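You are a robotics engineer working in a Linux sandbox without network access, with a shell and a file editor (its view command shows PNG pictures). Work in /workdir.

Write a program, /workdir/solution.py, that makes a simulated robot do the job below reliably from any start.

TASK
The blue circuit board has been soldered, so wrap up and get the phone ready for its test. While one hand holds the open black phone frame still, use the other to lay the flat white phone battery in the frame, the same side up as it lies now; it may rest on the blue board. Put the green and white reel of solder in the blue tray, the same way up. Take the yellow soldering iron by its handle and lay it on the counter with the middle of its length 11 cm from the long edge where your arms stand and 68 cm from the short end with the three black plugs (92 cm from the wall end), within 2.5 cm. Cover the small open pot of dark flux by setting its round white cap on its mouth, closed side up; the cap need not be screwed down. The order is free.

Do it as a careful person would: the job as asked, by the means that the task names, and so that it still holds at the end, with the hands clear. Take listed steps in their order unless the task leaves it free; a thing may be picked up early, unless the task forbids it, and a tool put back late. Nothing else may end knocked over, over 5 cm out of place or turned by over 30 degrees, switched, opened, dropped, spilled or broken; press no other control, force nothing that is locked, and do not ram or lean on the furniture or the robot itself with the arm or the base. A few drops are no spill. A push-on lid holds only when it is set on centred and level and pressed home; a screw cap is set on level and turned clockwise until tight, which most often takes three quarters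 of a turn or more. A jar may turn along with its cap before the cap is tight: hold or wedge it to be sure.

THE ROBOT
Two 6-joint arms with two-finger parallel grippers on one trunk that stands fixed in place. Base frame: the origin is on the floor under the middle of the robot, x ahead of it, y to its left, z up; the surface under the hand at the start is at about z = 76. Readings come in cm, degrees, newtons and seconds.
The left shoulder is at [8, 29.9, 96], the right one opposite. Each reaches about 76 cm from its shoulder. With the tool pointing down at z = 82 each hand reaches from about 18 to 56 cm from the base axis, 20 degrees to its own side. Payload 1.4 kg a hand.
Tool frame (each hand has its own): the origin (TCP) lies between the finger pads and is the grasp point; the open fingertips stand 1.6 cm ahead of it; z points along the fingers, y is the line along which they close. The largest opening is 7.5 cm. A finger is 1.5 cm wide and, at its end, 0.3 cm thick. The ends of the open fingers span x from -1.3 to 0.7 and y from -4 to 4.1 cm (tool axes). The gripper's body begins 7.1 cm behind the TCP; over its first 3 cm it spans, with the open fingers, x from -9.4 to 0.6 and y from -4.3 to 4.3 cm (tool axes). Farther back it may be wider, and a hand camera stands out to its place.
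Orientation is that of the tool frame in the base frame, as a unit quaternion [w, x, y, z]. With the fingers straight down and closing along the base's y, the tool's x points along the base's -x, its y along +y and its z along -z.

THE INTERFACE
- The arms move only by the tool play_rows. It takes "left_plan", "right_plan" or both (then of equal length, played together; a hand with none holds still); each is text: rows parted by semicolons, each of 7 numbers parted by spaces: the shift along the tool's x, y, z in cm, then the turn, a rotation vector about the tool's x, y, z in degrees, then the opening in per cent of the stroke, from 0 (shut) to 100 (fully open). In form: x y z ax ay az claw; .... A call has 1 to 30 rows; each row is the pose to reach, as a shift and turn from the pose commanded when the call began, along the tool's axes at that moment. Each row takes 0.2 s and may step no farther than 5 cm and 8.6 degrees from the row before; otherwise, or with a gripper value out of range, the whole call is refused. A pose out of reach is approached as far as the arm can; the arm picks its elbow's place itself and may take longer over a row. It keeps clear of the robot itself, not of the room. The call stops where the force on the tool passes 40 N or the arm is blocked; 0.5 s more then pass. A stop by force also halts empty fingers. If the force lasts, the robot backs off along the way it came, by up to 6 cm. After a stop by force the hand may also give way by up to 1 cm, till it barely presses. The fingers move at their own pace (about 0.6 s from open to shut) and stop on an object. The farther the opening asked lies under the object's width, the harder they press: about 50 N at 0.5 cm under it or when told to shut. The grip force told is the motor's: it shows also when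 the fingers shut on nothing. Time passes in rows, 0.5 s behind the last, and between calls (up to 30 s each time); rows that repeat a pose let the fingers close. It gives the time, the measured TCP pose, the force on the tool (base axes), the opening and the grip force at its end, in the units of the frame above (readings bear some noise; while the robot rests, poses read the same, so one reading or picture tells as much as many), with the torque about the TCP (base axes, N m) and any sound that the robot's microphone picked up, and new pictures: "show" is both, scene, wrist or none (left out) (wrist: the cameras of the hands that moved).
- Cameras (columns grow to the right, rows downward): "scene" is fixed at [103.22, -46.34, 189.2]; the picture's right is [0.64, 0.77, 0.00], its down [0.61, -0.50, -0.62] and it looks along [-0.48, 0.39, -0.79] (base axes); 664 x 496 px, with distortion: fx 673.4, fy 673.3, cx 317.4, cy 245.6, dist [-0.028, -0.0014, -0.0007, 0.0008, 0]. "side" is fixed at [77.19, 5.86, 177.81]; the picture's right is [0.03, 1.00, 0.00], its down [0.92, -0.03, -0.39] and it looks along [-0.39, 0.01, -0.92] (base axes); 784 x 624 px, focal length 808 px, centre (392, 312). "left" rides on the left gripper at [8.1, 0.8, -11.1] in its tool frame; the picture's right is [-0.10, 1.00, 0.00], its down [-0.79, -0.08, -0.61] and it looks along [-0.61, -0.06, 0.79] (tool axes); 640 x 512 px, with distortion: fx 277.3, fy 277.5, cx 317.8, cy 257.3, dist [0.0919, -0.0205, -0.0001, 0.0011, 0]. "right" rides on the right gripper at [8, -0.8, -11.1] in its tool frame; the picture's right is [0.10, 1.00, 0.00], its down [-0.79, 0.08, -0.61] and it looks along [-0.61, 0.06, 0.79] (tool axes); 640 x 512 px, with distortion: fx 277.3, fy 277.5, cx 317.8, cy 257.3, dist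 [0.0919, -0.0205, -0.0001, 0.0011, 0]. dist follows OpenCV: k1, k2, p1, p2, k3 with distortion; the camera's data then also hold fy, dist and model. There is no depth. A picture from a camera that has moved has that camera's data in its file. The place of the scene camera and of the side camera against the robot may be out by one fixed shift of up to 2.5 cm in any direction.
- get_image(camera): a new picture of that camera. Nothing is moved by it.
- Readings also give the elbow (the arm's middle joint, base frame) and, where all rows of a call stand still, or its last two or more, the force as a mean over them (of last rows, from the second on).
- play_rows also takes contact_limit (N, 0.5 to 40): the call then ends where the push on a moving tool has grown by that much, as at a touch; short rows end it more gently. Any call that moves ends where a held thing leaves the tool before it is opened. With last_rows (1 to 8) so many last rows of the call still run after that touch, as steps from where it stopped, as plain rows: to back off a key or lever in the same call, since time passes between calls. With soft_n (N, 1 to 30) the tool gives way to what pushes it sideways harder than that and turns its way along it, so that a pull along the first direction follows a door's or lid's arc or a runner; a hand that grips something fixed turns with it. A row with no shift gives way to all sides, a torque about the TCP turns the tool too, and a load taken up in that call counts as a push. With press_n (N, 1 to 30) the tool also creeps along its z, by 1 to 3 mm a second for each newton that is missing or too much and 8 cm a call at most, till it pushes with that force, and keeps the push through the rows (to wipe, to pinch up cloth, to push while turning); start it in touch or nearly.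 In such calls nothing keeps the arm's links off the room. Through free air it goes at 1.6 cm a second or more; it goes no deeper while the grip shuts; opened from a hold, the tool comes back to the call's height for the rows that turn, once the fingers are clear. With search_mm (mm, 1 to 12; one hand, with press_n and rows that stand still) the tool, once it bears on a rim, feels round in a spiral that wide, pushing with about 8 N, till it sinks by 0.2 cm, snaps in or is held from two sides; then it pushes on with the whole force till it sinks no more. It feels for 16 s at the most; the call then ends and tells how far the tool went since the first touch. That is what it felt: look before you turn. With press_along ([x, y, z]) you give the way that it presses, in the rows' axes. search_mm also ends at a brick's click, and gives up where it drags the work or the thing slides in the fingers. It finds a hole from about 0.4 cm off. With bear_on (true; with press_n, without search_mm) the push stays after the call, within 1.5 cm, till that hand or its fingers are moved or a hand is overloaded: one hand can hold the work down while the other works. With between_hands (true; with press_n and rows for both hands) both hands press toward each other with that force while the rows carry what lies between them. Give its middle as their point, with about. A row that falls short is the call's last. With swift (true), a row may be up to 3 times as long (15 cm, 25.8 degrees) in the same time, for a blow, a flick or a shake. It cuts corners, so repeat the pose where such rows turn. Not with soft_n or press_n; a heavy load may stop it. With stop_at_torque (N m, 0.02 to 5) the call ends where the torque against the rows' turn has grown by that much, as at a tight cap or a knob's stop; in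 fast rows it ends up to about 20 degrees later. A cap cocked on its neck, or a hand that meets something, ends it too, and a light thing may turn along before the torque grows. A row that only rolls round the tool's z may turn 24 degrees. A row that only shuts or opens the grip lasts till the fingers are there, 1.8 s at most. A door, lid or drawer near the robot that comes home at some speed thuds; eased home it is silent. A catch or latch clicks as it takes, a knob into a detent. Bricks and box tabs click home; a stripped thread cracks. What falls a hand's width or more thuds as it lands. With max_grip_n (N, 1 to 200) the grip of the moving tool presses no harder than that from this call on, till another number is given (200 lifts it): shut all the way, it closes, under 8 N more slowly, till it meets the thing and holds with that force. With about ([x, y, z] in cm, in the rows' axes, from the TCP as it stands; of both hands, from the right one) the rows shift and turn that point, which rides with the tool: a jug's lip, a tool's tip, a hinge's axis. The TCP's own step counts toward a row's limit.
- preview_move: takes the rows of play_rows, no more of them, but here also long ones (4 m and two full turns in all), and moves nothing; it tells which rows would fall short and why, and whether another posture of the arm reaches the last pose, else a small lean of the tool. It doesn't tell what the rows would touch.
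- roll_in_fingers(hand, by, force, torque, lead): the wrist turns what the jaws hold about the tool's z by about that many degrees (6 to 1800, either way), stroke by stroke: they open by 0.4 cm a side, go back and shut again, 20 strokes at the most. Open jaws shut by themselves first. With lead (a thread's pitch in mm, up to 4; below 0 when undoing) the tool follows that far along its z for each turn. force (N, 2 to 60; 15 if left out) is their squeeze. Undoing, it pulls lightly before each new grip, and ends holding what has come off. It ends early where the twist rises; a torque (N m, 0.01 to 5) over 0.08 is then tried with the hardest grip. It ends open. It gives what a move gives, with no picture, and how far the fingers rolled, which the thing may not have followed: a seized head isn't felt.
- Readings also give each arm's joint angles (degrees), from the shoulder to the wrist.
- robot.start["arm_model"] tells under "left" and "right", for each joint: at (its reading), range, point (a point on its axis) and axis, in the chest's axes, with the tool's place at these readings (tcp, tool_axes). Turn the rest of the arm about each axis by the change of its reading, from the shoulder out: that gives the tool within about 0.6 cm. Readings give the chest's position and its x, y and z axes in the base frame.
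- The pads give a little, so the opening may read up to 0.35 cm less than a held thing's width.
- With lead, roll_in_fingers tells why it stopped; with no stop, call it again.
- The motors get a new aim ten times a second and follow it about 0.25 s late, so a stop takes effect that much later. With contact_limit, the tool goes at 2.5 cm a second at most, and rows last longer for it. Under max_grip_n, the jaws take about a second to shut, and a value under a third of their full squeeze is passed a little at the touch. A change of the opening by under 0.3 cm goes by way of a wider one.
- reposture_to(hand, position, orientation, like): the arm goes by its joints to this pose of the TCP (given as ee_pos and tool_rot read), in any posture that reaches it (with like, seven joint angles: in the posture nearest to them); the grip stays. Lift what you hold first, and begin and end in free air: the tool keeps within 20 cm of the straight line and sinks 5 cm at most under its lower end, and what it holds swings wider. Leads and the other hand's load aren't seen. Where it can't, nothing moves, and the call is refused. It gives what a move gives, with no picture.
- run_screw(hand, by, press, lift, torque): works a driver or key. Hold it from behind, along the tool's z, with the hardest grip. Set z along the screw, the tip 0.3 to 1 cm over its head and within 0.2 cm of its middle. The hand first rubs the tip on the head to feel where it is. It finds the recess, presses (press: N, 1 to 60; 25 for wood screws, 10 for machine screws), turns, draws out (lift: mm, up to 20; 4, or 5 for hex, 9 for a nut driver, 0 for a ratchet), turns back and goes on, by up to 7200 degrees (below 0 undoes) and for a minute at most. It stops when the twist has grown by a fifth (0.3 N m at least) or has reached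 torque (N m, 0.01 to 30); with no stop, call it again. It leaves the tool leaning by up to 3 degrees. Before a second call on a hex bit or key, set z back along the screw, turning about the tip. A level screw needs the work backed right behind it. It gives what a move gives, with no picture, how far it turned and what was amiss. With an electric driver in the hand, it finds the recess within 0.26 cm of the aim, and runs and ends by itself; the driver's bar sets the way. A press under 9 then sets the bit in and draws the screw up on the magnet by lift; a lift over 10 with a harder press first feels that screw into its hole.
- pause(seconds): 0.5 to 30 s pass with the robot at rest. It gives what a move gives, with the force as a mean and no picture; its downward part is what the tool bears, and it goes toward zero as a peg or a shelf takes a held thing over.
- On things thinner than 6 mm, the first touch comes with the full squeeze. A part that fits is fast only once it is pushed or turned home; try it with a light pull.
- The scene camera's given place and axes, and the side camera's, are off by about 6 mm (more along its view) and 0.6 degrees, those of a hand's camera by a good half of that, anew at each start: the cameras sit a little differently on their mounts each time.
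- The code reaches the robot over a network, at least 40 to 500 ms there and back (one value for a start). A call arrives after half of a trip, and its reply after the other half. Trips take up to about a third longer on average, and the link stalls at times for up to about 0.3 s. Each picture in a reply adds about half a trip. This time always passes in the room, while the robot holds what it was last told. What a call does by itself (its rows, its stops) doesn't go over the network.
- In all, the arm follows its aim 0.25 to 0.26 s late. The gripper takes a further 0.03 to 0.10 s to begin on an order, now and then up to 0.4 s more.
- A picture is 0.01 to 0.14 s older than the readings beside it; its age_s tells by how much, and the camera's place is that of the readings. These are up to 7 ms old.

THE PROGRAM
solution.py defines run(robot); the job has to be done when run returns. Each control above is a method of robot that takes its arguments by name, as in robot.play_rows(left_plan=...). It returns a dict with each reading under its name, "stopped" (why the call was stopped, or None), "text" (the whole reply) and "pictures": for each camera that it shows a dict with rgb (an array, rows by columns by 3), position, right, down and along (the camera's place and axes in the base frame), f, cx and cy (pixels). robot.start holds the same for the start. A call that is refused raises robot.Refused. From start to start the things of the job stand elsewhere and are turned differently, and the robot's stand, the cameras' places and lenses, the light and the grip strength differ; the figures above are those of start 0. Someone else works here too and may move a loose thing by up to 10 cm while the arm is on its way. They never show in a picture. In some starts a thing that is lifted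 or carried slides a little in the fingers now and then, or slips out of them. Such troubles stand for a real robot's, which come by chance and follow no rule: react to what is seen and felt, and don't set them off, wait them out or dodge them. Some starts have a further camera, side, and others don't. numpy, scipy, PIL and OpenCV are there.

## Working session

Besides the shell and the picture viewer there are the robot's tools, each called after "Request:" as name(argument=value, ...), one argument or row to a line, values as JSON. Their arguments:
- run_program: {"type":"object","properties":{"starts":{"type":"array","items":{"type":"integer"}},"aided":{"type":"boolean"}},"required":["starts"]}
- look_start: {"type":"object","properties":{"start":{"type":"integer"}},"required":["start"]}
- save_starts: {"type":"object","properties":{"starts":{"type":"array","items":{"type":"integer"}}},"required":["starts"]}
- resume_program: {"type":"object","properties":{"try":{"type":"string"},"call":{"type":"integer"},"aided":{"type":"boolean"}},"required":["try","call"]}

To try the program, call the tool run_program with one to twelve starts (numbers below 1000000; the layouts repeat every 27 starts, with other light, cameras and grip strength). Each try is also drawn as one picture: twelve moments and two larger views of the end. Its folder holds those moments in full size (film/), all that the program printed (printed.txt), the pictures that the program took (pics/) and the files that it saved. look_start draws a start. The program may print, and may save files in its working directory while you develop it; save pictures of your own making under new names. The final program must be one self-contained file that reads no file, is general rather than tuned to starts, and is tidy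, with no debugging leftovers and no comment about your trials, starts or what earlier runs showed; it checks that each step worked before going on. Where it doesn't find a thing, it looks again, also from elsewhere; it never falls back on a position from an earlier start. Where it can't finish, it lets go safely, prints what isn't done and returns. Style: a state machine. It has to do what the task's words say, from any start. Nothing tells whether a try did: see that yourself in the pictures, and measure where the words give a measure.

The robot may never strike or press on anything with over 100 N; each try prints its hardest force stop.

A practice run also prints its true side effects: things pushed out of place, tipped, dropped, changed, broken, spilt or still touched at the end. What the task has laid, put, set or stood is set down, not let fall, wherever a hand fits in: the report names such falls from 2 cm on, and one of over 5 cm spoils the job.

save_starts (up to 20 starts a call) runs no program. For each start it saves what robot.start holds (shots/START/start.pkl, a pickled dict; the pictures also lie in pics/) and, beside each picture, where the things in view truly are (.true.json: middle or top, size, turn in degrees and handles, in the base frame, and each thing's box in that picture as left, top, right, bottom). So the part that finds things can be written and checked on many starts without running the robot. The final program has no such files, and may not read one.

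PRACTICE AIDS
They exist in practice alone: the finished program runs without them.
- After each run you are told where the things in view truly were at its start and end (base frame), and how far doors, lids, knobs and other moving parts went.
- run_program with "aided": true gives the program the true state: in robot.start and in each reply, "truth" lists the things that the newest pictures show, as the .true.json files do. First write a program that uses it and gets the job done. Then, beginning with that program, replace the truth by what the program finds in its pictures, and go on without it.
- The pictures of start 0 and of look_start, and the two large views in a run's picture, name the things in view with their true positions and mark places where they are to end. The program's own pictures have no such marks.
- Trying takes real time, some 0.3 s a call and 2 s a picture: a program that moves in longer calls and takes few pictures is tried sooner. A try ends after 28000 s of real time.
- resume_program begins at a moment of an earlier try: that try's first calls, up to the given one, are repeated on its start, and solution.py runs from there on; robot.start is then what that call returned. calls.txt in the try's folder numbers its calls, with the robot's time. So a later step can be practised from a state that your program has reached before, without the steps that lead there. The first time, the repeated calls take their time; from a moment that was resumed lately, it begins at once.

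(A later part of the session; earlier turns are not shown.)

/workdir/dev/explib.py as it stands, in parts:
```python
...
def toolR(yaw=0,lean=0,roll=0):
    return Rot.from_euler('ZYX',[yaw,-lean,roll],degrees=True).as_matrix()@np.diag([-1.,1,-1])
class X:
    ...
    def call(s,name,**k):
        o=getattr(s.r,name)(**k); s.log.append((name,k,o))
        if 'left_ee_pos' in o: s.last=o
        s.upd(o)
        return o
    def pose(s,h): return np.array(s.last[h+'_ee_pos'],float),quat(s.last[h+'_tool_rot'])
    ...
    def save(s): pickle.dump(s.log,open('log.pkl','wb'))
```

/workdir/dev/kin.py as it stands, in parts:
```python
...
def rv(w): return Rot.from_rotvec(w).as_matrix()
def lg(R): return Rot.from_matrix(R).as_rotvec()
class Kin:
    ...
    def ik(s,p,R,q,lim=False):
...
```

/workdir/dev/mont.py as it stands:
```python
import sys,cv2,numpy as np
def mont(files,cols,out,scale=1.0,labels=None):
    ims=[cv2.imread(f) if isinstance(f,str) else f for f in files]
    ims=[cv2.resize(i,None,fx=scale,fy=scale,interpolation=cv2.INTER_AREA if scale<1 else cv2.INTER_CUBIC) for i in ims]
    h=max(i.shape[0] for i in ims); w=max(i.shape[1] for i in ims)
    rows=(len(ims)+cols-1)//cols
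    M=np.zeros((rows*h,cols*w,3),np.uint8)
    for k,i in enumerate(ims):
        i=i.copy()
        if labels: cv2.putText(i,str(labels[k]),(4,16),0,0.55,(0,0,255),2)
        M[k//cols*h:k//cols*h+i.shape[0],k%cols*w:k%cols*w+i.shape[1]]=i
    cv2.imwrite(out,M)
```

```bash
cd /workdir; cat > dev/vis0.py <<'E'
import numpy as np,cv2
from scipy.optimize import least_squares
from scipy.ndimage import map_coordinates
from kin import *
class Cam:
    def __init__(s,j):
        R=np.array([j['right'],j['down'],j['along']],float).T
        U,_,V=np.linalg.svd(R); s.R=U@V; s.p=np.array(j['position'],float)
        s.R0,s.p0=s.R.copy(),s.p.copy()
        s.K=np.array([[j['f'],0,j['cx']],[0,j.get('fy',j['f']),j['cy']],[0,0,1.]]); s.d=np.array(j.get('dist',[0]*5),float)
        s.rgb=j['rgb']; s.g=s.rgb.astype(np.float32).mean(2)
    def proj(s,P,R=None,p=None):
        R=s.R if R is None else R; p=s.p if p is None else p;d=s.d;K=s.K
        Q=(P-p)@R; z=np.maximum(Q[...,2],1e-3)
        x=Q[...,0]/z;y=Q[...,1]/z;r=x*x+y*y; bad=(r>2.6)|(Q[...,2]<1); r=np.minimum(r,2.6)
        g=1+d[0]*r+d[1]*r*r+d[4]*r**3
        xd=x*g+2*d[2]*x*y+d[3]*(r+2*x*x); yd=y*g+d[2]*(r+2*y*y)+2*d[3]*x*y
        u=np.stack([K[0,0]*xd+K[0,2],K[1,1]*yd+K[1,2]],-1); u[bad]=-1000
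        return u
    def ray(s,u):
        n=cv2.undistortPointsIter(np.array(u,float).reshape(-1,1,2),s.K,s.d,None,None,(3,50,1e-9)).reshape(-1,2)
        return np.c_[n,np.ones(len(n))]@s.R.T
    def hit(s,u,z):
        r=s.ray(u); return s.p+r*((z-s.p[2])/r[:,2])[:,None]
    def ortho(s,x0,x1,y0,y1,z,res=0.1):
        X,Y=np.meshgrid(np.arange(x0,x1,res),np.arange(y0,y1,res),indexing='ij')
        u=s.proj(np.stack([X,Y,X*0+z],-1)).astype(np.float32)
        return cv2.remap(s.rgb,u[...,0],u[...,1],cv2.INTER_CUBIC)
def rrect(L,W,r,step=0.3):
    P=[];N=[]
    for n,a,b in(((1,0),L/2,W/2),((0,1),W/2,L/2),((-1,0),L/2,W/2),((0,-1),W/2,L/2)):
        n=np.array(n,float);t=np.array([-n[1],n[0]])
        for k in np.linspace(-(b-r),b-r,int(2*(b-r)/step)+1): P.append(n*a+t*k);N.append(n)
    return np.array(P),np.array(N)
def circ(r,n=48):
    a=np.linspace(0,2*np.pi,n,endpoint=False);N=np.c_[np.cos(a),np.sin(a)];return N*r,N
def place(PN,c,yaw):
    a=np.radians(yaw);R=np.array([[np.cos(a),-np.sin(a)],[np.sin(a),np.cos(a)]])
    return PN[0]@R.T+c[:2],PN[1]@R.T
def sil(cam,P,N,z0,z1):
    front=((cam.p[:2]-P)*N).sum(1)>0
    return np.c_[P,np.where(front,z0,z1)],np.c_[N,N[:,0]*0]
def measure(cam,P,N,pol,rng,img=None):
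    img=cam.g if img is None else img
    T=np.cross([0,0,1.],N)
    u=cam.proj(P);t=cam.proj(P+0.05*T)-u;o=cam.proj(P+0.05*N)-u
    t/=np.linalg.norm(t,axis=1)[:,None]+1e-9;n=np.c_[t[:,1],-t[:,0]];n*=np.sign((n*o).sum(1))[:,None]
    k=np.arange(-rng-1.5,rng+1.6,0.5)
    S=u[:,None,None]+n[:,None,None]*k[None,:,None,None]+t[:,None,None]*np.array([-1.5,0,1.5])[None,None,:,None]
    ok=(S.min((1,2,3))>1)&(S[...,0].max((1,2))<img.shape[1]-2)&(S[...,1].max((1,2))<img.shape[0]-2)
    v=map_coordinates(img,[S[...,1],S[...,0]],order=1).mean(2)
    g=(v[:,3:]-v[:,:-3])*pol; kk=(k[3:]+k[:-3])/2
    i=np.clip(g.argmax(1),1,g.shape[1]-2);r=np.arange(len(P))
    a,b,c=g[r,i-1],g[r,i],g[r,i+1]
    off=kk[i]+0.5*np.clip(0.5*(a-c)/np.minimum(a-2*b+c,-1e-6),-1,1)
    return u+n*off[:,None],n,b*ok,off
GRIP=np.array([[243,218],[255,240],[256,390],[318,390],[318,350],[400,350],[383,225],[390,205],[420,240],[520,310],[565,370],[500,511],[160,511],[100,365],[190,280]])
def gmask(hand):
    m=np.zeros((512,640),np.uint8);G=GRIP.copy()
    if hand=='right': G[:,0]=636-G[:,0]
    cv2.fillPoly(m,[G],1);return cv2.dilate(m,np.ones((17,17),np.uint8))>0
def model(cam,T):
    out=[]
    f=T['phone frame'];out.append((*sil(cam,*place(rrect(15.6,8.6,1.2),f['centre'],f['yaw']),76.05,76.65),1,'g'))
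    ex=f['centre'][0]-9.5
    y=np.arange(-65,85,0.7)
    if cam.p[0]<ex-1: out.append((np.c_[y*0+ex,y,y*0+76],np.tile([-1.,0,0],(len(y),1)),-1,'g'))
    elif cam.p[0]>ex+0.3: out.append((np.c_[y*0+ex,y,y*0+76],np.tile([-1.,0,0],(len(y),1)),-1,'g'))
    t=T['blue parts tray'];P,N=place(rrect(16,10,1.2),t['centre'],t['yaw']);P,N=sil(cam,P,N,76.0,77.6);k=P[:,2]>77;out.append((P[k],N[k],1,'b'))
    for name,PN,z in(('white flux pot cap',circ(1.72,24),76.95),('white phone battery',rrect(6.3,4.5,.3),76.55)):
        t=T[name];P,N=place(PN,t['centre'],t['yaw']);k=((cam.p[:2]-P)*N).sum(1)>2
        if t['tilt']==0: out.append((np.c_[P,P[:,0]*0+z][k],np.c_[N,N[:,0]*0][k],-1,'g'))
    t=T['solder reel'];P,N=place(circ(2.25,24),t['centre'],0)
    return out
def fitcam(cam,T,hand=None,rngs=(30,15,8,4,2,2),draw=None):
    m=gmask(hand) if hand else np.zeros(cam.g.shape,bool)
    ch={'g':cam.g,'b':cam.rgb[...,0].astype(np.float32)}
    for rng in rngs:
        obs=[]
        for P,N,pol,c in model(cam,T):
            if not len(P): continue
            u,n,w,off=measure(cam,P,N,pol,rng,ch[c]);k=w>8
            k[k]&=~m[u[k,1].astype(int),u[k,0].astype(int)]
            obs.append((P[k],u[k],n[k]))
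        P,u,n=[np.vstack(a) for a in zip(*obs)]
        def res(x,pr=1):
            e=((cam.proj(P,rv(x[:3])@cam.R0,cam.p0+x[3:])-u)*n).sum(1)
            return np.r_[e,x[:3]*3*pr,x[3:]*0.15*pr]
        r=least_squares(res,np.r_[lg(cam.R@cam.R0.T),cam.p-cam.p0],loss='cauchy',f_scale=max(0.4,rng/5))
        cam.R=rv(r.x[:3])@cam.R0;cam.p=cam.p0+r.x[3:]
    e=r.fun[:-6]
    if draw:
        im=cv2.resize(cam.rgb[...,::-1],None,fx=2,fy=2,interpolation=cv2.INTER_CUBIC)
        for a,b in zip(cam.proj(P),e): cv2.circle(im,tuple(np.round((a*2+.5)*8).astype(int)),12,(0,0,255) if abs(b)>1 else (0,255,0),-1,shift=3)
        cv2.imwrite(draw,im)
    C=np.linalg.inv(r.jac.T@r.jac)
    return np.median(np.abs(e)),(np.abs(e)<1).sum(),len(e),np.sqrt(np.diag(C))*0.5
E
cat > dev/a3.py <<'E'
import sys,pickle; sys.path.insert(0,'dev')
from vis0 import *
np.set_printoptions(precision=2,suppress=True,linewidth=220)
L=pickle.load(open(sys.argv[1]+'/log.pkl','rb'))
T={t['name']:t for t in L[0][2]['truth'] if 'centre' in t}
last={}
for i,(name,k,o) in enumerate(L):
    for c,j in o['pictures'].items():
        cam=Cam(j);h=c if c in('left','right') else None
        if h in last:
            cam.R=rv(last[h][0])@cam.R0; cam.p=cam.p0+last[h][1]
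        r=fitcam(cam,T,h,draw=f'view/f_{i}_{c}.png')
        dR=cam.R@cam.R0.T
        if h:
            tcp=np.array(o[h+'_ee_pos']); dt=cam.p+dR@(tcp-cam.p0)-tcp
            if r[1]>0.6*r[2]: last[h]=(lg(dR),cam.p-cam.p0)
            print(i,c,'q',np.array(o[h+'_joint angles'])[[0,1,3,4,5,6]].round(),'rot',np.degrees(lg(dR)),'tcp',dt,'fit %.2f %d/%d'%r[:3],'sd',np.degrees(r[3][:3]))
        else: print(i,c,np.degrees(lg(dR)),cam.p-cam.p0,r[:3])
E
python3 dev/a3.py runs/003_start0; python3 dev/a3.py runs/004_start0
```

```text
0 scene [-1.35 -0.67 -0.04] [1.86 2.94 1.25] (np.float64(0.13095261306229655), np.int64(369), 460)
0 right q [ 0. 27. 93. 60. 90. -0.] rot [-6.36 -3.26 -4.45] tcp [-0.39  4.34 -0.13] fit 0.45 66/103 sd [1.1  0.56 0.46]
0 left q [ 3.  6. 90. 84. 90.  3.] rot [ 1.38 -4.22  0.13] tcp [ 2.21 -0.21 -3.27] fit 0.13 194/250 sd [0.15 0.42 0.07]
0 side [ 0.35 -0.28 -0.25] [ 0.18 -1.25 -0.7 ] (np.float64(0.2895903456407988), np.int64(290), 379)
1 left q [13. 58. 35. 87. 90. 13.] rot [-2.77 -6.09 -0.85] tcp [0.54 0.5  0.98] fit 0.32 133/160 sd [0.43 0.4  0.14]
2 left q [13. 59. 51. 69. 90. 13.] rot [-2.68 -2.83 -1.09] tcp [-0.16  0.34  0.32] fit 0.39 93/125 sd [0.47 0.23 0.13]
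3 left q [-4. 44. 82. 55. 90. -3.] rot [-0.74 -2.13 -1.51] tcp [ 0.47  0.57 -0.41] fit 0.27 104/130 sd [0.14 0.24 0.05]
4 left q [-4. 44. 83. 51. 90. -4.] rot [ 1.7  -3.18 -0.06] tcp [ 0.04 -0.12  0.13] fit 0.11 127/134 sd [0.16 0.29 0.05]
5 left q [-18.  47.  74.  59.  90. -18.] rot [ 1.11 -3.24 -1.03] tcp [ 0.29  0.31 -0.18] fit 0.53 75/125 sd [0.31 0.29 0.07]
6 left q [-21.  33. 110.  16.  81. -20.] rot [ 1.56 -2.08  0.39] tcp [-0.06  0.1   0.38] fit 0.12 117/122 sd [0.12 0.12 0.09]
7 left q [-4. 32. 90. 32. 88. -4.] rot [ 3.35 -1.04  1.43] tcp [0.68 1.36 0.28] fit 0.16 38/43 sd [2.99 5.62 2.66]
8 left q [-4. 41. 86. 29. 88. -4.] rot [ 2.73 -0.55  1.68] tcp [0.66 1.54 0.08] fit 0.18 27/33 sd [3.61 5.7  3.73]
9 left q [-4. 56. 52. 71. 90. -3.] rot [ -0.29 -13.45  -1.07] tcp [-0.44  1.37 -1.55] fit 0.29 65/95 sd [0.32 0.35 0.12]
10 left q [13. 60. 33. 87. 90. 13.] rot [-2.37 -4.42 -1.09] tcp [0.12 0.38 0.63] fit 0.34 133/159 sd [0.4  0.42 0.13]
11 scene [-14.66   2.54   8.2 ] [11.9  38.84  2.7 ] (np.float64(0.22589011420365235), np.int64(217), 363)
11 left q [ 19.  64.  38.  60.  75. -37.] rot [ 1.07 -7.97  0.3 ] tcp [-1.49 -0.29  1.29] fit 0.22 154/186 sd [0.07 0.28 0.04]
12 left q [12. 37. 84. 59. 90. 10.] rot [-0.02 -3.07 -0.47] tcp [ 0.07 -0.08 -0.06] fit 0.12 168/187 sd [0.14 0.22 0.05]
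13 left q [  5.  24. 103.  53.  90.  96.] rot [ 1.63 -3.82 -0.86] tcp [-0.27 -0.06 -0.03] fit 0.07 108/114 sd [0.13 0.25 0.07]
14 right q [ 1. 67. 25. 88. 90.  1.] rot [ 0.15  0.21 -0.76] tcp [-0.09 -0.08 -0.06] fit 0.19 36/41 sd [9.2  6.44 2.59]
15 right q [ 1. 63. 46. 73. 90.  1.] rot [ 0.35  0.19 -0.79] tcp [-0.1  -0.03 -0.05] fit 0.07 29/29 sd [8.75 7.32 3.95]
16 right q [-23.  50.  41.  87.  90.  -4.] rot [ 4.16  0.63 -1.9 ] tcp [ -0.35 -12.1    0.09] fit 0.05 23/24 sd [6.45 5.43 0.69]
17 right q [-37.  30.  63.  88.  90.  13.] rot [ 0.24 -0.12 -0.67] tcp [-0.02 -0.02 -0.  ] fit 0.06 49/49 sd [9.15 4.61 2.81]
18 right q [22. 51. 51. 78. 90. 23.] rot [-0.17  2.63 -0.29] tcp [ 0.76  0.07 -0.22] fit 0.50 147/199 sd [0.13 0.64 0.03]
20 scene [-1.4  -0.62 -0.01] [2.04 3.   1.35] (np.float64(0.16608501309371276), np.int64(353), 450)
20 right q [ 44.  38.  79.  51.  76. -44.] rot [-0.94  3.5   0.06] tcp [ 1.   -0.5  -0.06] fit 0.17 81/84 sd [0.2  0.92 0.32]
22 side [ 0.28  0.18 -0.22] [ 1.02 -1.11 -0.93] (np.float64(0.24805995047639084), np.int64(265), 350)
0 scene [-1.35 -0.67 -0.04] [1.86 2.94 1.25] (np.float64(0.13095261306229655), np.int64(369), 460)
0 right q [ 0. 27. 93. 60. 90. -0.] rot [-6.36 -3.26 -4.45] tcp [-0.39  4.34 -0.13] fit 0.45 66/103 sd [1.1  0.56 0.46]
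0 left q [ 3.  6. 90. 84. 90.  3.] rot [ 1.38 -4.22  0.13] tcp [ 2.21 -0.21 -3.27] fit 0.13 194/250 sd [0.15 0.42 0.07]
0 side [ 0.35 -0.28 -0.25] [ 0.18 -1.25 -0.7 ] (np.float64(0.2895903456407988), np.int64(290), 379)
9 left q [ 9. 48. 74. 58. 90.  9.] rot [ -2.6  -14.81  -2.04] tcp [ 0.9   0.68 -2.65] fit 0.22 75/106 sd [0.21 0.19 0.1 ]
17 left q [ 9. 48. 73. 61. 90.  9.] rot [-10.56 -10.64  -5.93] tcp [ 0.79  1.68 -2.52] fit 0.96 63/120 sd [0.26 0.29 0.09]
25 left q [ 9. 47. 70. 64. 90.  9.] rot [-11.57 -14.06  -6.25] tcp [ 0.4   2.06 -3.01] fit 0.72 69/123 sd [0.29 0.36 0.09]
33 left q [ 9. 47. 72. 61. 90.  9.] rot [ -7.01 -11.9   -3.89] tcp [ 0.31  1.09 -2.06] fit 1.03 64/132 sd [0.29 0.34 0.12]
41 left q [10. 43. 80. 58. 90. 10.] rot [ 0.29 -3.44 -0.09] tcp [ 0.04  0.12 -0.04] fit 0.23 158/190 sd [0.25 0.2  0.06]
49 left q [ 9. 46. 73. 61. 90. 10.] rot [-0.02 -3.66 -0.22] tcp [-0.01 -0.07  0.01] fit 0.17 129/173 sd [0.22 0.2  0.03]
57 left q [ 9. 51. 63. 65. 90.  9.] rot [-1.78 -5.   -1.41] tcp [-0.15  0.14 -0.15] fit 0.23 117/128 sd [0.33 0.22 0.14]
65 left q [ 9. 48. 72. 61. 90.  9.] rot [ 0.09 -3.51 -0.07] tcp [ 0.    0.08 -0.06] fit 0.22 130/171 sd [0.21 0.21 0.03]
73 left q [ 7. 47. 73. 61. 90.  7.] rot [ 0.45 -3.48 -0.27] tcp [-0.03 -0.18 -0.05] fit 0.23 148/185 sd [0.18 0.19 0.03]
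81 left q [ 9. 47. 73. 61. 90.  9.] rot [ 0.03 -3.68 -0.02] tcp [ 0.    0.1  -0.05] fit 0.22 125/170 sd [0.2  0.2  0.03]
89 left q [12. 47. 71. 61. 90. 12.] rot [ 1.78 -3.29  0.16] tcp [ 0.05 -0.31  0.02] fit 0.19 122/158 sd [0.33 0.17 0.04]
97 left q [10. 47. 72. 61. 90. 10.] rot [ 0.25 -3.5  -0.24] tcp [-0.   -0.16 -0.01] fit 0.24 117/161 sd [0.29 0.19 0.04]
101 left q [ 9. 47. 73. 60. 89.  9.] rot [ 0.28 -3.5  -0.26] tcp [-0.03 -0.08 -0.05] fit 0.20 122/166 sd [0.22 0.19 0.03]
105 left q [ 9. 47. 73. 60. 90.  9.] rot [-0.02 -3.58 -0.04] tcp [ 0.01  0.08 -0.02] fit 0.18 131/171 sd [0.2  0.18 0.03]
109 left q [10. 47. 72. 61. 91. 10.] rot [-0.02 -3.63 -0.  ] tcp [ 0.01  0.11 -0.02] fit 0.21 130/170 sd [0.21 0.2  0.03]
113 left q [10. 47. 72. 61. 90. 10.] rot [ 0.07 -3.61 -0.18] tcp [-0.    0.01 -0.02] fit 0.22 130/172 sd [0.22 0.2  0.03]
117 left q [10. 48. 69. 64. 90. 10.] rot [ 0.06 -3.67 -0.24] tcp [-0.04 -0.05 -0.03] fit 0.19 130/173 sd [0.22 0.21 0.03]
121 left q [10. 48. 72. 61. 90. 10.] rot [ 0.15 -3.53 -0.24] tcp [-0.04 -0.07 -0.04] fit 0.22 128/171 sd [0.21 0.19 0.03]
125 left q [10. 46. 76. 58. 90. 10.] rot [ 0.19 -3.21 -0.19] tcp [-0.02 -0.07  0.05] fit 0.19 129/170 sd [0.21 0.19 0.03]
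129 left q [10. 46. 73. 60. 90. 10.] rot [ 0.02 -3.69 -0.19] tcp [-0.01 -0.03  0.01] fit 0.19 128/172 sd [0.21 0.19 0.03]
133 left q [10. 46. 73. 61. 90.  8.] rot [-0.01 -3.71  0.04] tcp [-0.02  0.07  0.01] fit 0.21 129/170 sd [0.21 0.21 0.03]
137 left q [10. 46. 72. 61. 90.  9.] rot [-0.08 -3.61 -0.16] tcp [-0. -0. -0.] fit 0.20 129/171 sd [0.22 0.19 0.03]
141 left q [ 9. 46. 73. 60. 90. 11.] rot [ 0.11 -3.58 -0.3 ] tcp [-0.05 -0.08  0.01] fit 0.22 126/171 sd [0.22 0.21 0.03]
145 left q [10. 46. 73. 60. 90. 10.] rot [ 0.01 -3.57 -0.18] tcp [-0.02 -0.04 -0.01] fit 0.19 127/171 sd [0.22 0.2  0.03]
```

```bash
cd /workdir; cat > dev/reach.py <<'E'
import sys,pickle; sys.path.insert(0,'dev')
from kin import *
from explib import toolR
st=pickle.load(open('shots/0/start.pkl','rb'))
K={h:Kin(st['arm_model'][h]) for h in('left','right')}
def show(name,h,p,yaws,leans=(0,10,15,20,25,30,35,40,45)):
    for yaw in yaws:
        o=[]
        for lean in leans:
            q,e=K[h].ik(np.array(p,float),toolR(yaw,lean),np.radians([0,45,70,50,90,0]),True)
            o.append('%d:'%lean+('--' if e>0.01 else '%d/%d/%d/%d'%tuple(np.degrees(q)[[2,3,4,5]])))
        print(name,h,p,yaw,' '.join(o))
show('pot','left',[63.6,28.8,82],[0,30,60,90])
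show('pot','left',[63.6,28.8,86],[0])
show('pot','left',[59,31,82],[0])
show('iron','left',[64,4,77.6],[-59,-30,0])
show('iron','left',[64,4,84],[-59])
show('iron','right',[64,4,77.6],[-59,121,90])
show('goal','left',[57.5,-3.5,77.6],[0,8])
show('goal','right',[57.5,-3.5,77.6],[0,8])
show('reel','right',[60,-42.7,78],[-13,30])
show('bat','left',[52,28,77.6],[0,45,90,-45,-90])
show('frame','left',[54.5,15,78.6],[0,45,90,-45,-90])
show('hold','right',[54.5,6.5,78.3],[0,45,90])
E
python3 dev/reach.py
```

```text
pot left [63.6, 28.8, 82] 0 0:-- 10:-- 15:-- 20:-- 25:39/49/90/1 30:55/35/90/1 35:66/24/90/1 40:76/13/90/1 45:84/3/90/1
pot left [63.6, 28.8, 82] 30 0:-- 10:-- 15:-- 20:-- 25:26/59/103/30 30:46/44/106/29 35:58/33/108/29 40:67/23/111/28 45:75/14/114/27
pot left [63.6, 28.8, 82] 60 0:-- 10:-- 15:-- 20:-- 25:-- 30:-- 35:-- 40:31/59/126/62 45:41/51/131/61
pot left [63.6, 28.8, 82] 90 0:-- 10:-- 15:-- 20:-- 25:-- 30:-- 35:-- 40:-- 45:--
pot left [63.6, 28.8, 86] 0 0:-- 10:-- 15:-- 20:-- 25:26/59/90/1 30:49/43/90/1 35:62/31/90/1 40:72/20/90/1 45:81/10/90/1
pot left [59, 31, 82] 0 0:-- 10:-- 15:41/58/89/-1 20:56/46/89/-1 25:68/35/89/-1 30:77/25/89/-1 35:86/15/89/0 40:93/5/89/0 45:100/-3/89/0
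iron left [64, 4, 77.6] -59 0:-- 10:-- 15:-- 20:-- 25:-- 30:-- 35:-- 40:-- 45:40/27/63/-30
iron left [64, 4, 77.6] -30 0:-- 10:-- 15:-- 20:-- 25:-- 30:-- 35:18/43/86/-5 40:45/23/85/-5 45:58/10/85/-4
iron left [64, 4, 77.6] 0 0:-- 10:-- 15:-- 20:-- 25:-- 30:-- 35:-- 40:36/31/107/21 45:51/18/109/20
iron left [64, 4, 84] -59 0:-- 10:-- 15:-- 20:-- 25:-- 30:-- 35:-- 40:-- 45:32/38/63/-30
iron right [64, 4, 77.6] -59 0:-- 10:-- 15:-- 20:-- 25:-- 30:-- 35:-- 40:-- 45:--
iron right [64, 4, 77.6] 121 0:-- 10:-- 15:-- 20:-- 25:-- 30:-- 35:-- 40:-- 45:--
iron right [64, 4, 77.6] 90 0:-- 10:-- 15:-- 20:-- 25:-- 30:-- 35:-- 40:-- 45:--
goal left [57.5, -3.5, 77.6] 0 0:-- 10:-- 15:-- 20:-- 25:-- 30:-- 35:30/43/109/31 40:47/29/112/30 45:57/18/115/28
goal left [57.5, -3.5, 77.6] 8 0:-- 10:-- 15:-- 20:-- 25:-- 30:-- 35:-- 40:37/37/117/38 45:49/26/121/37
goal right [57.5, -3.5, 77.6] 0 0:-- 10:-- 15:-- 20:-- 25:35/49/101/26 30:51/35/104/26 35:62/25/106/25 40:71/15/109/24 45:78/5/111/23
goal right [57.5, -3.5, 77.6] 8 0:-- 10:-- 15:-- 20:-- 25:39/45/98/18 30:54/32/100/18 35:65/21/102/17 40:74/11/103/17 45:81/1/105/16
reel right [60, -42.7, 78] -13 0:-- 10:-- 15:-- 20:44/47/89/0 25:59/34/89/0 30:69/23/89/0 35:78/13/89/0 40:86/3/89/0 45:93/-6/89/0
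reel right [60, -42.7, 78] 30 0:-- 10:-- 15:-- 20:33/58/76/-42 25:47/47/72/-42 30:57/38/68/-42 35:65/30/64/-42 40:72/22/61/-41 45:78/14/57/-40
bat left [52, 28, 77.6] 0 0:52/63/90/2 10:74/43/90/2 15:82/33/90/2 20:90/24/90/2 25:98/15/91/2 30:104/6/91/2 35:111/-2/91/2 40:116/-11/91/2 45:122/-21/92/2
bat left [52, 28, 77.6] 45 0:60/59/90/43 10:74/46/97/45 15:80/39/101/46 20:85/33/104/47 25:91/28/109/47 30:95/22/113/47 35:99/16/117/47 40:103/10/121/47 45:107/3/126/46
bat left [52, 28, 77.6] 90 0:75/52/90/87 10:74/52/99/90 15:74/53/104/92 20:73/55/109/94 25:72/56/114/96 30:70/58/119/99 35:68/61/124/101 40:65/64/129/104 45:62/68/133/108
bat left [52, 28, 77.6] -45 0:58/60/90/-39 10:74/45/83/-40 15:80/38/79/-41 20:86/32/76/-42 25:92/25/72/-42 30:97/19/68/-42 35:102/12/64/-42 40:106/5/60/-41 45:110/-1/56/-41
bat left [52, 28, 77.6] -90 0:73/52/90/-82 10:74/52/80/-85 15:75/52/75/-87 20:75/52/70/-89 25:74/53/65/-91 30:74/54/60/-93 35:72/55/55/-95 40:71/57/50/-98 45:69/60/45/-101
frame left [54.5, 15, 78.6] 0 0:-- 10:47/57/92/16 15:60/46/94/16 20:70/36/95/16 25:79/26/97/16 30:87/17/99/16 35:94/8/100/16 40:100/0/102/15 45:106/-9/104/14
frame left [54.5, 15, 78.6] 45 0:24/78/90/57 10:48/62/98/60 15:54/56/103/61 20:60/51/107/62 25:65/47/112/63 30:69/42/117/63 35:73/38/122/64 40:76/34/127/64 45:79/30/132/64
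frame left [54.5, 15, 78.6] 90 0:56/62/89/102 10:48/69/99/105 15:43/73/104/107 20:36/79/108/109 25:24/87/113/112 30:-- 35:-- 40:-- 45:--
frame left [54.5, 15, 78.6] -45 0:-- 10:47/58/85/-26 15:59/47/83/-27 20:69/38/80/-27 25:77/29/77/-27 30:85/21/75/-26 35:91/12/72/-26 40:97/3/69/-25 45:103/-4/67/-24
frame left [54.5, 15, 78.6] -90 0:35/72/90/-68 10:48/63/80/-70 15:52/60/75/-72 20:56/57/70/-73 25:59/54/65/-74 30:61/52/60/-75 35:63/50/55/-77 40:65/49/50/-78 45:66/47/45/-79
hold right [54.5, 6.5, 78.3] 0 0:-- 10:-- 15:-- 20:-- 25:-- 30:-- 35:33/43/111/35 40:48/31/115/34 45:58/20/118/32
hold right [54.5, 6.5, 78.3] 45 0:-- 10:-- 15:-- 20:-- 25:-- 30:33/42/85/-7 35:51/27/84/-7 40:63/15/84/-7 45:72/4/83/-6
hold right [54.5, 6.5, 78.3] 90 0:-- 10:-- 15:-- 20:-- 25:-- 30:-- 35:-- 40:-- 45:34/43/52/-50
```

```bash
cd /workdir; cat > dev/e3.py <<'E'
def both(x,L,R,show='wrist'):
    rows={}
    n=1
    D={}
    for h,t in(('left',L),('right',R)):
        if t is None: continue
        p0,R0=x.pose(h); d=R0.T@(np.array(t[0],float)-p0); w=Rot.from_matrix(R0.T@toolR(*t[1])).as_rotvec(degrees=True)
        D[h]=(d,w); n=int(max(n,np.ceil(np.linalg.norm(d)/4.5),np.ceil(np.linalg.norm(w)/8)))
    k={h+'_plan':'; '.join(' '.join(f'{v:.3f}' for v in [*(d*min(i,n)/n),*(w*min(i,n)/n),x.grip[h]]) for i in range(1,n+2)) for h,(d,w) in D.items()}
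    o=x.call('play_rows',show=show,**k)
    print([(x.pose(h)[0]-t[0]) for h,t in(('left',L),('right',R)) if t is not None],o['stopped'])
def run(robot):
    x=X(robot)
    try:
        fr=np.array(x.truth['phone frame']['centre'])*[1,1,0]; e=fr[0]-9.5; y=fr[1]
        Ls=[([42,y+14,95],(0,0)),([46,y+8,92],(0,0)),([46,y+20,92],(0,0)),([50,y+14,90],(0,10)),([54,y+14,90],(0,25)),([e+10,y+14,86],(0,25)),([e+6,y+14,83],(0,25)),([e+5,y+22,82],(0,25)),
            ([e+16,y+16,86],(0,30)),([e+8,y+14,88],(40,15)),([e+8,y+12,88],(85,15)),([e+8,y+12,86],(0,0)),([e+8,y+10,88],(-45,15)),([e+8,y+6,88],(-85,20)),([e+8,y+2,84],(-85,25)),
            ([e+14,y-3,88],(-59,35)),([e+9,y-6,88],(-20,20)),([e+9,y-12,86],(0,30)),([e+6,y+0,88],(0,10)),([42,y+14,95],(0,0))]
        Rs=[([42,-25,95],(0,0)),([46,-20,92],(0,0)),([46,-32,92],(0,0)),([42,-45,94],(-15,0)),([42,-52,92],(-25,10)),([50,-40,90],(0,15)),([54,-36,88],(0,25)),([e+8,-36,84],(0,25)),
            ([e+8,-26,84],(0,25)),([e+6,-16,84],(0,25)),([e+6,-16,88],(0,0)),([e+6,-20,88],(-45,15)),([e+6,-20,88],(45,15)),([e+6,-20,88],(85,15)),([e+6,-25,90],(30,15)),
            ([44,-30,92],(0,0)),([40,-40,96],(0,0)),([46,-40,90],(0,10)),([e+4,-22,88],(20,10)),([42,-25,95],(0,0))]
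        for L,R in zip(Ls,Rs): both(x,L,R)
        both(x,None,([e+5,y-16,86],(40,25)))
        both(x,None,([e+7,y-9,83],(50,35)))
        both(x,None,([42,-14,98],(80,25)))
        if abs(e-40)<1 and y>18:
            for g,yaw in((100,0),(0,0),(0,90),(60,90),(100,90)):
                x.grip['left']=g
                both(x,([40,8,84],(yaw,0)),([42,-10,97],(90,30)))
            x.call('get_image',camera='side'); x.call('get_image',camera='scene')
    finally:
        x.save()
E
cat dev/explib.py dev/e3.py > solution.py
```

```text
(no output)
```

Request:
run_program(
  starts=[0,3,22],
  aided=true,
)

```text
start 0: the program ran to its end; ended at 57 s after 30 calls; force stops 0; side effects: none; picture: runs/005_start0/film.png
truly, at the start (base frame, cm): phone frame middle [49.5, 18.5, 76.3], turned -92.0 degrees; white phone battery middle [45.3, 33.0, 76.3], turned 71.0 degrees; solder reel middle [52.3, -28.6, 77.5], turned 61.0 degrees; blue parts tray top [45.5, -12.0, 76.3], turned -90.0 degrees; yellow soldering iron middle [58.3, 10.1, 77.1], turned 121.0 degrees; repair counter top [54.0, 23.0, 76.0], turned -90.0 degrees; white flux pot cap middle [44.8, 44.0, 76.5], turned -90.0 degrees; small flux pot middle [55.6, 32.9, 78.3], turned -78.0 degrees; blue parts tray middle [45.5, -12.0, 76.8], turned -90.0 degrees; warmer key middle [63.7, -30.2, 81.6], slid to -0.0 (shut 0.0, open 0.2); steel pry rod middle [60.8, -20.5, 76.3], turned -108.0 degrees; metal shield plate middle [55.2, -7.5, 76.5], turned -128.0 degrees; screen warmer middle [66.2, -39.5, 79.3], turned -90.0 degrees; white wall charger middle [62.0, -12.7, 77.1], turned -105.0 degrees; glass screen guard middle [56.7, -7.0, 76.1], turned -151.0 degrees; black back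 cover middle [57.4, -7.1, 76.3], turned -128.0 degrees
truly, at the end (base frame, cm): phone frame middle [49.5, 18.5, 76.3], turned -92.0 degrees; white phone battery middle [45.3, 33.0, 76.3], turned 71.0 degrees; solder reel middle [52.3, -28.6, 77.5], turned 61.0 degrees; blue parts tray top [45.5, -12.0, 76.3], turned -90.0 degrees; yellow soldering iron middle [58.3, 10.1, 77.1], turned 121.0 degrees; repair counter top [54.0, 23.0, 76.0], turned -90.0 degrees; white flux pot cap middle [44.8, 44.0, 76.5], turned -90.0 degrees; small flux pot middle [55.6, 32.9, 78.3], turned -78.0 degrees; blue circuit board middle [50.1, 19.9, 76.4], turned -94.0 degrees; blue parts tray middle [45.5, -12.0, 76.8], turned -90.0 degrees; tiny port board middle [54.3, 21.4, 76.1], turned -90.0 degrees; metal shield plate middle [55.2, -7.5, 76.5], turned -128.0 degrees; glass screen guard middle [56.7, -7.0, 76.1], turned -151.0 degrees; black back cover middle [57.4, -7.1, 76.3], turned -128.0 degrees; black speaker module middle [58.5, 26.8, 76.2], turned -77.0 degrees; white wall charger middle [62.0, -12.7, 77.1], turned -105.0 degrees
truly, parts that move: warmer key slides from 0 (shut) to 2 (open) mm: -0 at the start, -0 to -0 on the way, -0 at the end
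[array([-0.27, -0.09,  0.05]), array([ 0.04, -0.23,  0.39])] None
[array([-0.19,  0.  ,  0.32]), array([-0.12,  0.12, -0.03])] None
[array([0.32, 0.17, 0.05]), array([ 0.19,  0.28, -0.9 ])] None
[array([-0.06,  0.1 , -0.9 ]), array([-0.02, -0.31,  0.43])] None
[array([0.06, 0.13, 0.04]), array([-0.03,  0.11, -0.33])] None
[array([-0.01, -0.2 ,  0.16]), array([-0.12, -0.14,  1.32])] None
[array([ 0.13, -0.29,  0.13]), array([0.36, 0.03, 0.25])] None
[array([-0.05, -0.04,  0.58]), array([ 0.  ,  0.32, -0.93])] None
[array([-0.21, -0.01, -0.3 ]), array([-0.33, -0.41, -0.2 ])] None
[array([ 0.02,  0.16, -1.12]), array([0.11, 0.36, 0.44])] None
[array([0.12, 0.02, 0.6 ]), array([-0.09, -0.06,  0.17])] None
[array([0.18, 0.17, 0.48]), array([-0.08,  0.13, -0.71])] None
[array([-0.04, -0.06, -0.56]), array([ 0.06, -0.2 , -0.18])] None
[array([0.  , 0.01, 0.41]), array([ 0.03, -0.01,  0.69])] None
[array([0.24, 0.01, 0.4 ]), array([ 0.16,  0.22, -0.62])] None
[array([-0.44,  0.05, -0.18]), array([-0.17,  0.12,  0.49])] None
[array([ 0.49, -0.02,  0.05]), array([-0.24,  0.04, -0.61])] None
[array([-0.11, -0.18,  0.31]), array([ 0.2 , -0.32,  1.1 ])] None
[array([-0.57,  0.07, -1.27]), array([-0.23,  0.26,  0.11])] None
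[array([ 0.03,  0.13, -0.07]), array([ 0.03, -0.15, -0.15])] None
[array([ 0.26, -0.2 ,  0.12])] None
[array([0.65, 0.12, 0.02])] None
[array([-0.03, -0.01, -0.94])] None
[array([0.11, 0.  , 1.22]), array([-0.29, -0.33,  0.74])] None
[array([ 0.33, -0.09,  0.09]), array([0.17, 0.18, 0.  ])] None
[array([-0.06,  0.18, -1.08]), array([ 0.13,  0.1 , -0.07])] None
[array([ 0.2 , -0.02,  0.05]), array([-0.14, -0.04, -0.31])] None
[array([ 0.04, -0.01,  0.04]), array([ 0.03,  0.04, -0.23])] None

start 3: the program ran to its end; ended at 52 s after 23 calls; force stops 0; side effects: none; picture: runs/005_start3/film.png
truly, at the start (base frame, cm): phone frame middle [54.5, 13.5, 76.3], turned -92.0 degrees; white phone battery middle [52.2, 26.9, 76.3], turned -153.0 degrees; solder reel middle [50.0, -31.0, 77.5], turned -39.0 degrees; blue parts tray top [50.5, -17.0, 76.3], turned -90.0 degrees; yellow soldering iron middle [63.3, 5.1, 77.1], turned 121.0 degrees; repair counter top [59.0, 18.0, 76.0], turned -90.0 degrees; white flux pot cap middle [49.8, 39.0, 76.5], turned -90.0 degrees; small flux pot middle [61.3, 30.6, 78.3], turned -13.0 degrees; blue parts tray middle [50.5, -17.0, 76.8], turned -90.0 degrees; blue circuit board middle [55.1, 14.9, 76.4], turned -94.0 degrees; yellow cord middle [51.9, 34.0, 76.7]; tiny port board middle [59.3, 16.3, 76.1], turned -90.0 degrees; metal shield plate middle [60.2, -12.5, 76.5], turned -128.0 degrees; black speaker module middle [63.5, 21.8, 76.2], turned -77.0 degrees; green precision screwdriver middle [58.0, 38.2, 76.6], turned -25.0 degrees; glass screen guard middle [61.7, -12.0, 76.1], turned -151.0 degrees
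truly, at the end (base frame, cm): phone frame middle [54.5, 13.5, 76.3], turned -92.0 degrees; white phone battery middle [52.2, 26.9, 76.3], turned -153.0 degrees; solder reel middle [50.0, -31.0, 77.5], turned -39.0 degrees; blue parts tray top [50.5, -17.0, 76.3], turned -90.0 degrees; yellow soldering iron middle [63.3, 5.1, 77.1], turned 121.0 degrees; repair counter top [59.0, 18.0, 76.0], turned -90.0 degrees; white flux pot cap middle [49.8, 39.0, 76.5], turned -90.0 degrees; small flux pot middle [61.3, 30.6, 78.3], turned -13.0 degrees; yellow cord middle [51.9, 34.0, 76.7]; blue parts tray middle [50.5, -17.0, 76.8], turned -90.0 degrees; blue circuit board middle [55.1, 14.9, 76.4], turned -94.0 degrees; green precision screwdriver middle [58.0, 38.2, 76.6], turned -25.0 degrees; metal shield plate middle [60.2, -12.5, 76.5], turned -128.0 degrees; tiny port board middle [59.3, 16.3, 76.1], turned -90.0 degrees; glass screen guard middle [61.7, -12.0, 76.1], turned -151.0 degrees; black speaker module middle [63.5, 21.8, 76.2], turned -77.0 degrees
truly, parts that move: warmer key slides from 0 (shut) to 2 (open) mm: -0 at the start, -0 to -0 on the way, -0 at the end
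[array([-0.28, -0.19,  0.27]), array([-0.26, -0.19,  0.09])] None
[array([0.23, 0.25, 0.18]), array([0.09, 0.23, 0.36])] None
[array([-0.22, -0.22, -1.09]), array([-0.05,  0.24, -0.93])] None
[array([0.12, 0.16, 0.39]), array([-0.01, -0.22, -0.38])] None
[array([ 0.3 ,  0.06, -0.11]), array([ 0.04, -0.01,  0.31])] None
[array([ 0.06, -0.06,  1.05]), array([-0.04, -0.02,  0.48])] None
[array([-0.16,  0.04, -0.78]), array([ 0.4 , -0.29,  0.42])] None
[array([-0.27,  0.05, -0.17]), array([ 0.15, -0.01,  0.03])] None
[array([ 0.14, -0.03,  1.12]), array([-0.5 ,  0.17, -0.76])] None
[array([-0.19,  0.04, -1.19]), array([0.5 , 0.1 , 0.74])] None
[array([ 0.1 , -0.02,  0.99]), array([-0.52,  0.12, -0.51])] None
[array([0.14, 0.17, 0.29]), array([ 0.22,  0.07, -0.55])] None
[array([-0.16,  0.03, -1.07]), array([-0.04, -0.26,  0.03])] None
[array([-0.14, -0.06,  0.72]), array([0.18, 0.07, 0.9 ])] None
[array([ 0.3 , -0.1 ,  0.47]), array([-0.1 ,  0.38, -0.97])] None
[array([-0.31, -0.01, -0.29]), array([-0.11, -0.05, -0.12])] None
[array([0.3 , 0.01, 0.2 ]), array([ 0.15, -0.15,  0.18])] None
[array([-0.09, -0.21,  0.22]), array([-0.09, -0.24,  0.93])] None
[array([-0.12,  0.3 , -0.98]), array([-0.24,  0.18,  0.2 ])] None
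[array([ 0.4 , -0.02, -0.16]), array([ 0.08,  0.26, -1.15])] None
[array([ 0.43, -0.44,  1.31])] None
[array([-0.2 ,  0.02,  0.03])] None
[array([ 0.23,  0.38, -1.11])] None

start 22: the program ran to its end; ended at 44 s after 23 calls; force stops 0; side effects: none; picture: runs/005_start22/film.png
truly, at the start (base frame, cm): phone frame middle [44.5, 13.5, 76.3], turned -92.0 degrees; white phone battery middle [44.0, 28.0, 76.3], turned -90.0 degrees; solder reel middle [40.6, -31.4, 77.5], turned 165.0 degrees; blue parts tray top [40.5, -17.0, 76.3], turned -90.0 degrees; yellow soldering iron middle [53.3, 5.1, 77.1], turned 121.0 degrees; repair counter top [49.0, 18.0, 76.0], turned -90.0 degrees; white flux pot cap middle [39.8, 39.0, 76.5], turned -90.0 degrees; small flux pot middle [54.0, 30.6, 78.3], turned 89.0 degrees; blue parts tray middle [40.5, -17.0, 76.8], turned -90.0 degrees; blue circuit board middle [45.1, 14.9, 76.4], turned -94.0 degrees; yellow cord middle [41.9, 34.0, 76.7]; tiny port board middle [49.3, 16.3, 76.1], turned -90.0 degrees; metal shield plate middle [50.2, -12.5, 76.5], turned -128.0 degrees; black speaker module middle [53.5, 21.8, 76.2], turned -77.0 degrees; glass screen guard middle [51.7, -12.0, 76.1], turned -151.0 degrees; black back cover middle [52.4, -12.1, 76.3], turned -128.0 degrees
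truly, at the end (base frame, cm): phone frame middle [44.5, 13.5, 76.3], turned -92.0 degrees; white phone battery middle [44.0, 28.0, 76.3], turned -90.0 degrees; solder reel middle [40.6, -31.4, 77.5], turned 165.0 degrees; blue parts tray top [40.5, -17.0, 76.3], turned -90.0 degrees; yellow soldering iron middle [53.3, 5.1, 77.1], turned 121.0 degrees; repair counter top [49.0, 18.0, 76.0], turned -90.0 degrees; white flux pot cap middle [39.8, 39.0, 76.5], turned -90.0 degrees; small flux pot middle [54.0, 30.6, 78.3], turned 89.0 degrees; yellow cord middle [41.9, 34.0, 76.7]; blue parts tray middle [40.5, -17.0, 76.8], turned -90.0 degrees; metal shield plate middle [50.2, -12.5, 76.5], turned -128.0 degrees; green precision screwdriver middle [48.0, 38.2, 76.6], turned -25.0 degrees; black speaker module middle [53.5, 21.8, 76.2], turned -77.0 degrees; blue circuit board middle [45.1, 14.9, 76.4], turned -94.0 degrees; glass screen guard middle [51.7, -12.0, 76.1], turned -151.0 degrees; black back cover middle [52.4, -12.1, 76.3], turned -128.0 degrees
truly, parts that move: warmer key slides from 0 (shut) to 2 (open) mm: -0 at the start, -0 to -0 on the way, -0 at the end
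[array([-0.24,  0.13,  0.13]), array([-0.15, -0.02, -0.05])] None
[array([ 0.32, -0.05,  0.04]), array([ 0.26, -0.17,  0.35])] None
[array([-0.32,  0.04, -0.91]), array([-0.1 ,  0.21, -0.91])] None
[array([0.25, 0.17, 0.3 ]), array([-0.09, -0.07,  0.09])] None
[array([-0.15, -0.04,  0.  ]), array([-0.02, -0.19, -0.05])] None
[array([ 0.18, -0.2 ,  0.12]), array([-0.17,  0.15,  0.63])] None
[array([-0.11,  0.01,  0.1 ]), array([ 0.41, -0.14,  0.45])] None
[array([ 0.21, -0.01,  0.49]), array([-0.08,  0.46, -0.76])] None
[array([-0.12, -0.11, -0.22]), array([-0.36, -0.04, -0.09])] None
[array([-0.23,  0.11, -0.68]), array([ 0.36, -0.14,  0.52])] None
[array([ 0.08, -0.13,  0.7 ]), array([-0.12,  0.11,  0.1 ])] None
[array([0.15, 0.29, 0.09]), array([ 0.04,  0.22, -0.48])] None
[array([-0.02,  0.04, -0.54]), array([ 0.01, -0.19, -0.14])] None
[array([-0.06,  0.  ,  0.41]), array([-0.02, -0.08,  0.5 ])] None
[array([0.04, 0.01, 0.43]), array([-0.02,  0.16, -0.4 ])] None
[array([-0.33, -0.23, -0.13]), array([-0.02,  0.07,  0.28])] None
[array([ 0.32, -0.07, -0.04]), array([-0.08,  0.04, -0.54])] None
[array([-0.05,  0.07,  0.24]), array([ 0.08, -0.62,  1.19])] None
[array([-0.09,  0.01, -0.79]), array([ 0.1 ,  0.41, -0.58])] None
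[array([0.05, 0.02, 0.6 ]), array([-0.31,  0.28,  0.46])] None
[array([ 0.33, -0.28,  0.12])] None
[array([-0.27, -0.4 , -0.3 ])] None
[array([ 0.11,  0.23, -1.06])] None
```

```bash
cd /workdir; ls runs/005_start0/pics/*.png | tail -15; python3 -c "
import sys,glob; sys.path.insert(0,'dev')
from mont import *
F=sorted(glob.glob('runs/005_start0/pics/*right.png'))[-5:]
mont([cv2.imread(f)[20:330,120:520] for f in F]+[cv2.imread(sorted(glob.glob('runs/005_start0/pics/*side.png'))[-1])[150:460,200:600]],3,'view/a.png',1.6)
"
```

```text
runs/005_start0/pics/027_right.png
runs/005_start0/pics/028_right.png
runs/005_start0/pics/030_right.png
runs/005_start0/pics/031_left.png
runs/005_start0/pics/031_right.png
runs/005_start0/pics/032_left.png
runs/005_start0/pics/032_right.png
runs/005_start0/pics/034_left.png
runs/005_start0/pics/034_right.png
runs/005_start0/pics/035_left.png
runs/005_start0/pics/035_right.png
runs/005_start0/pics/036_left.png
runs/005_start0/pics/036_right.png
runs/005_start0/pics/038_side.png
runs/005_start0/pics/039_scene.png
```

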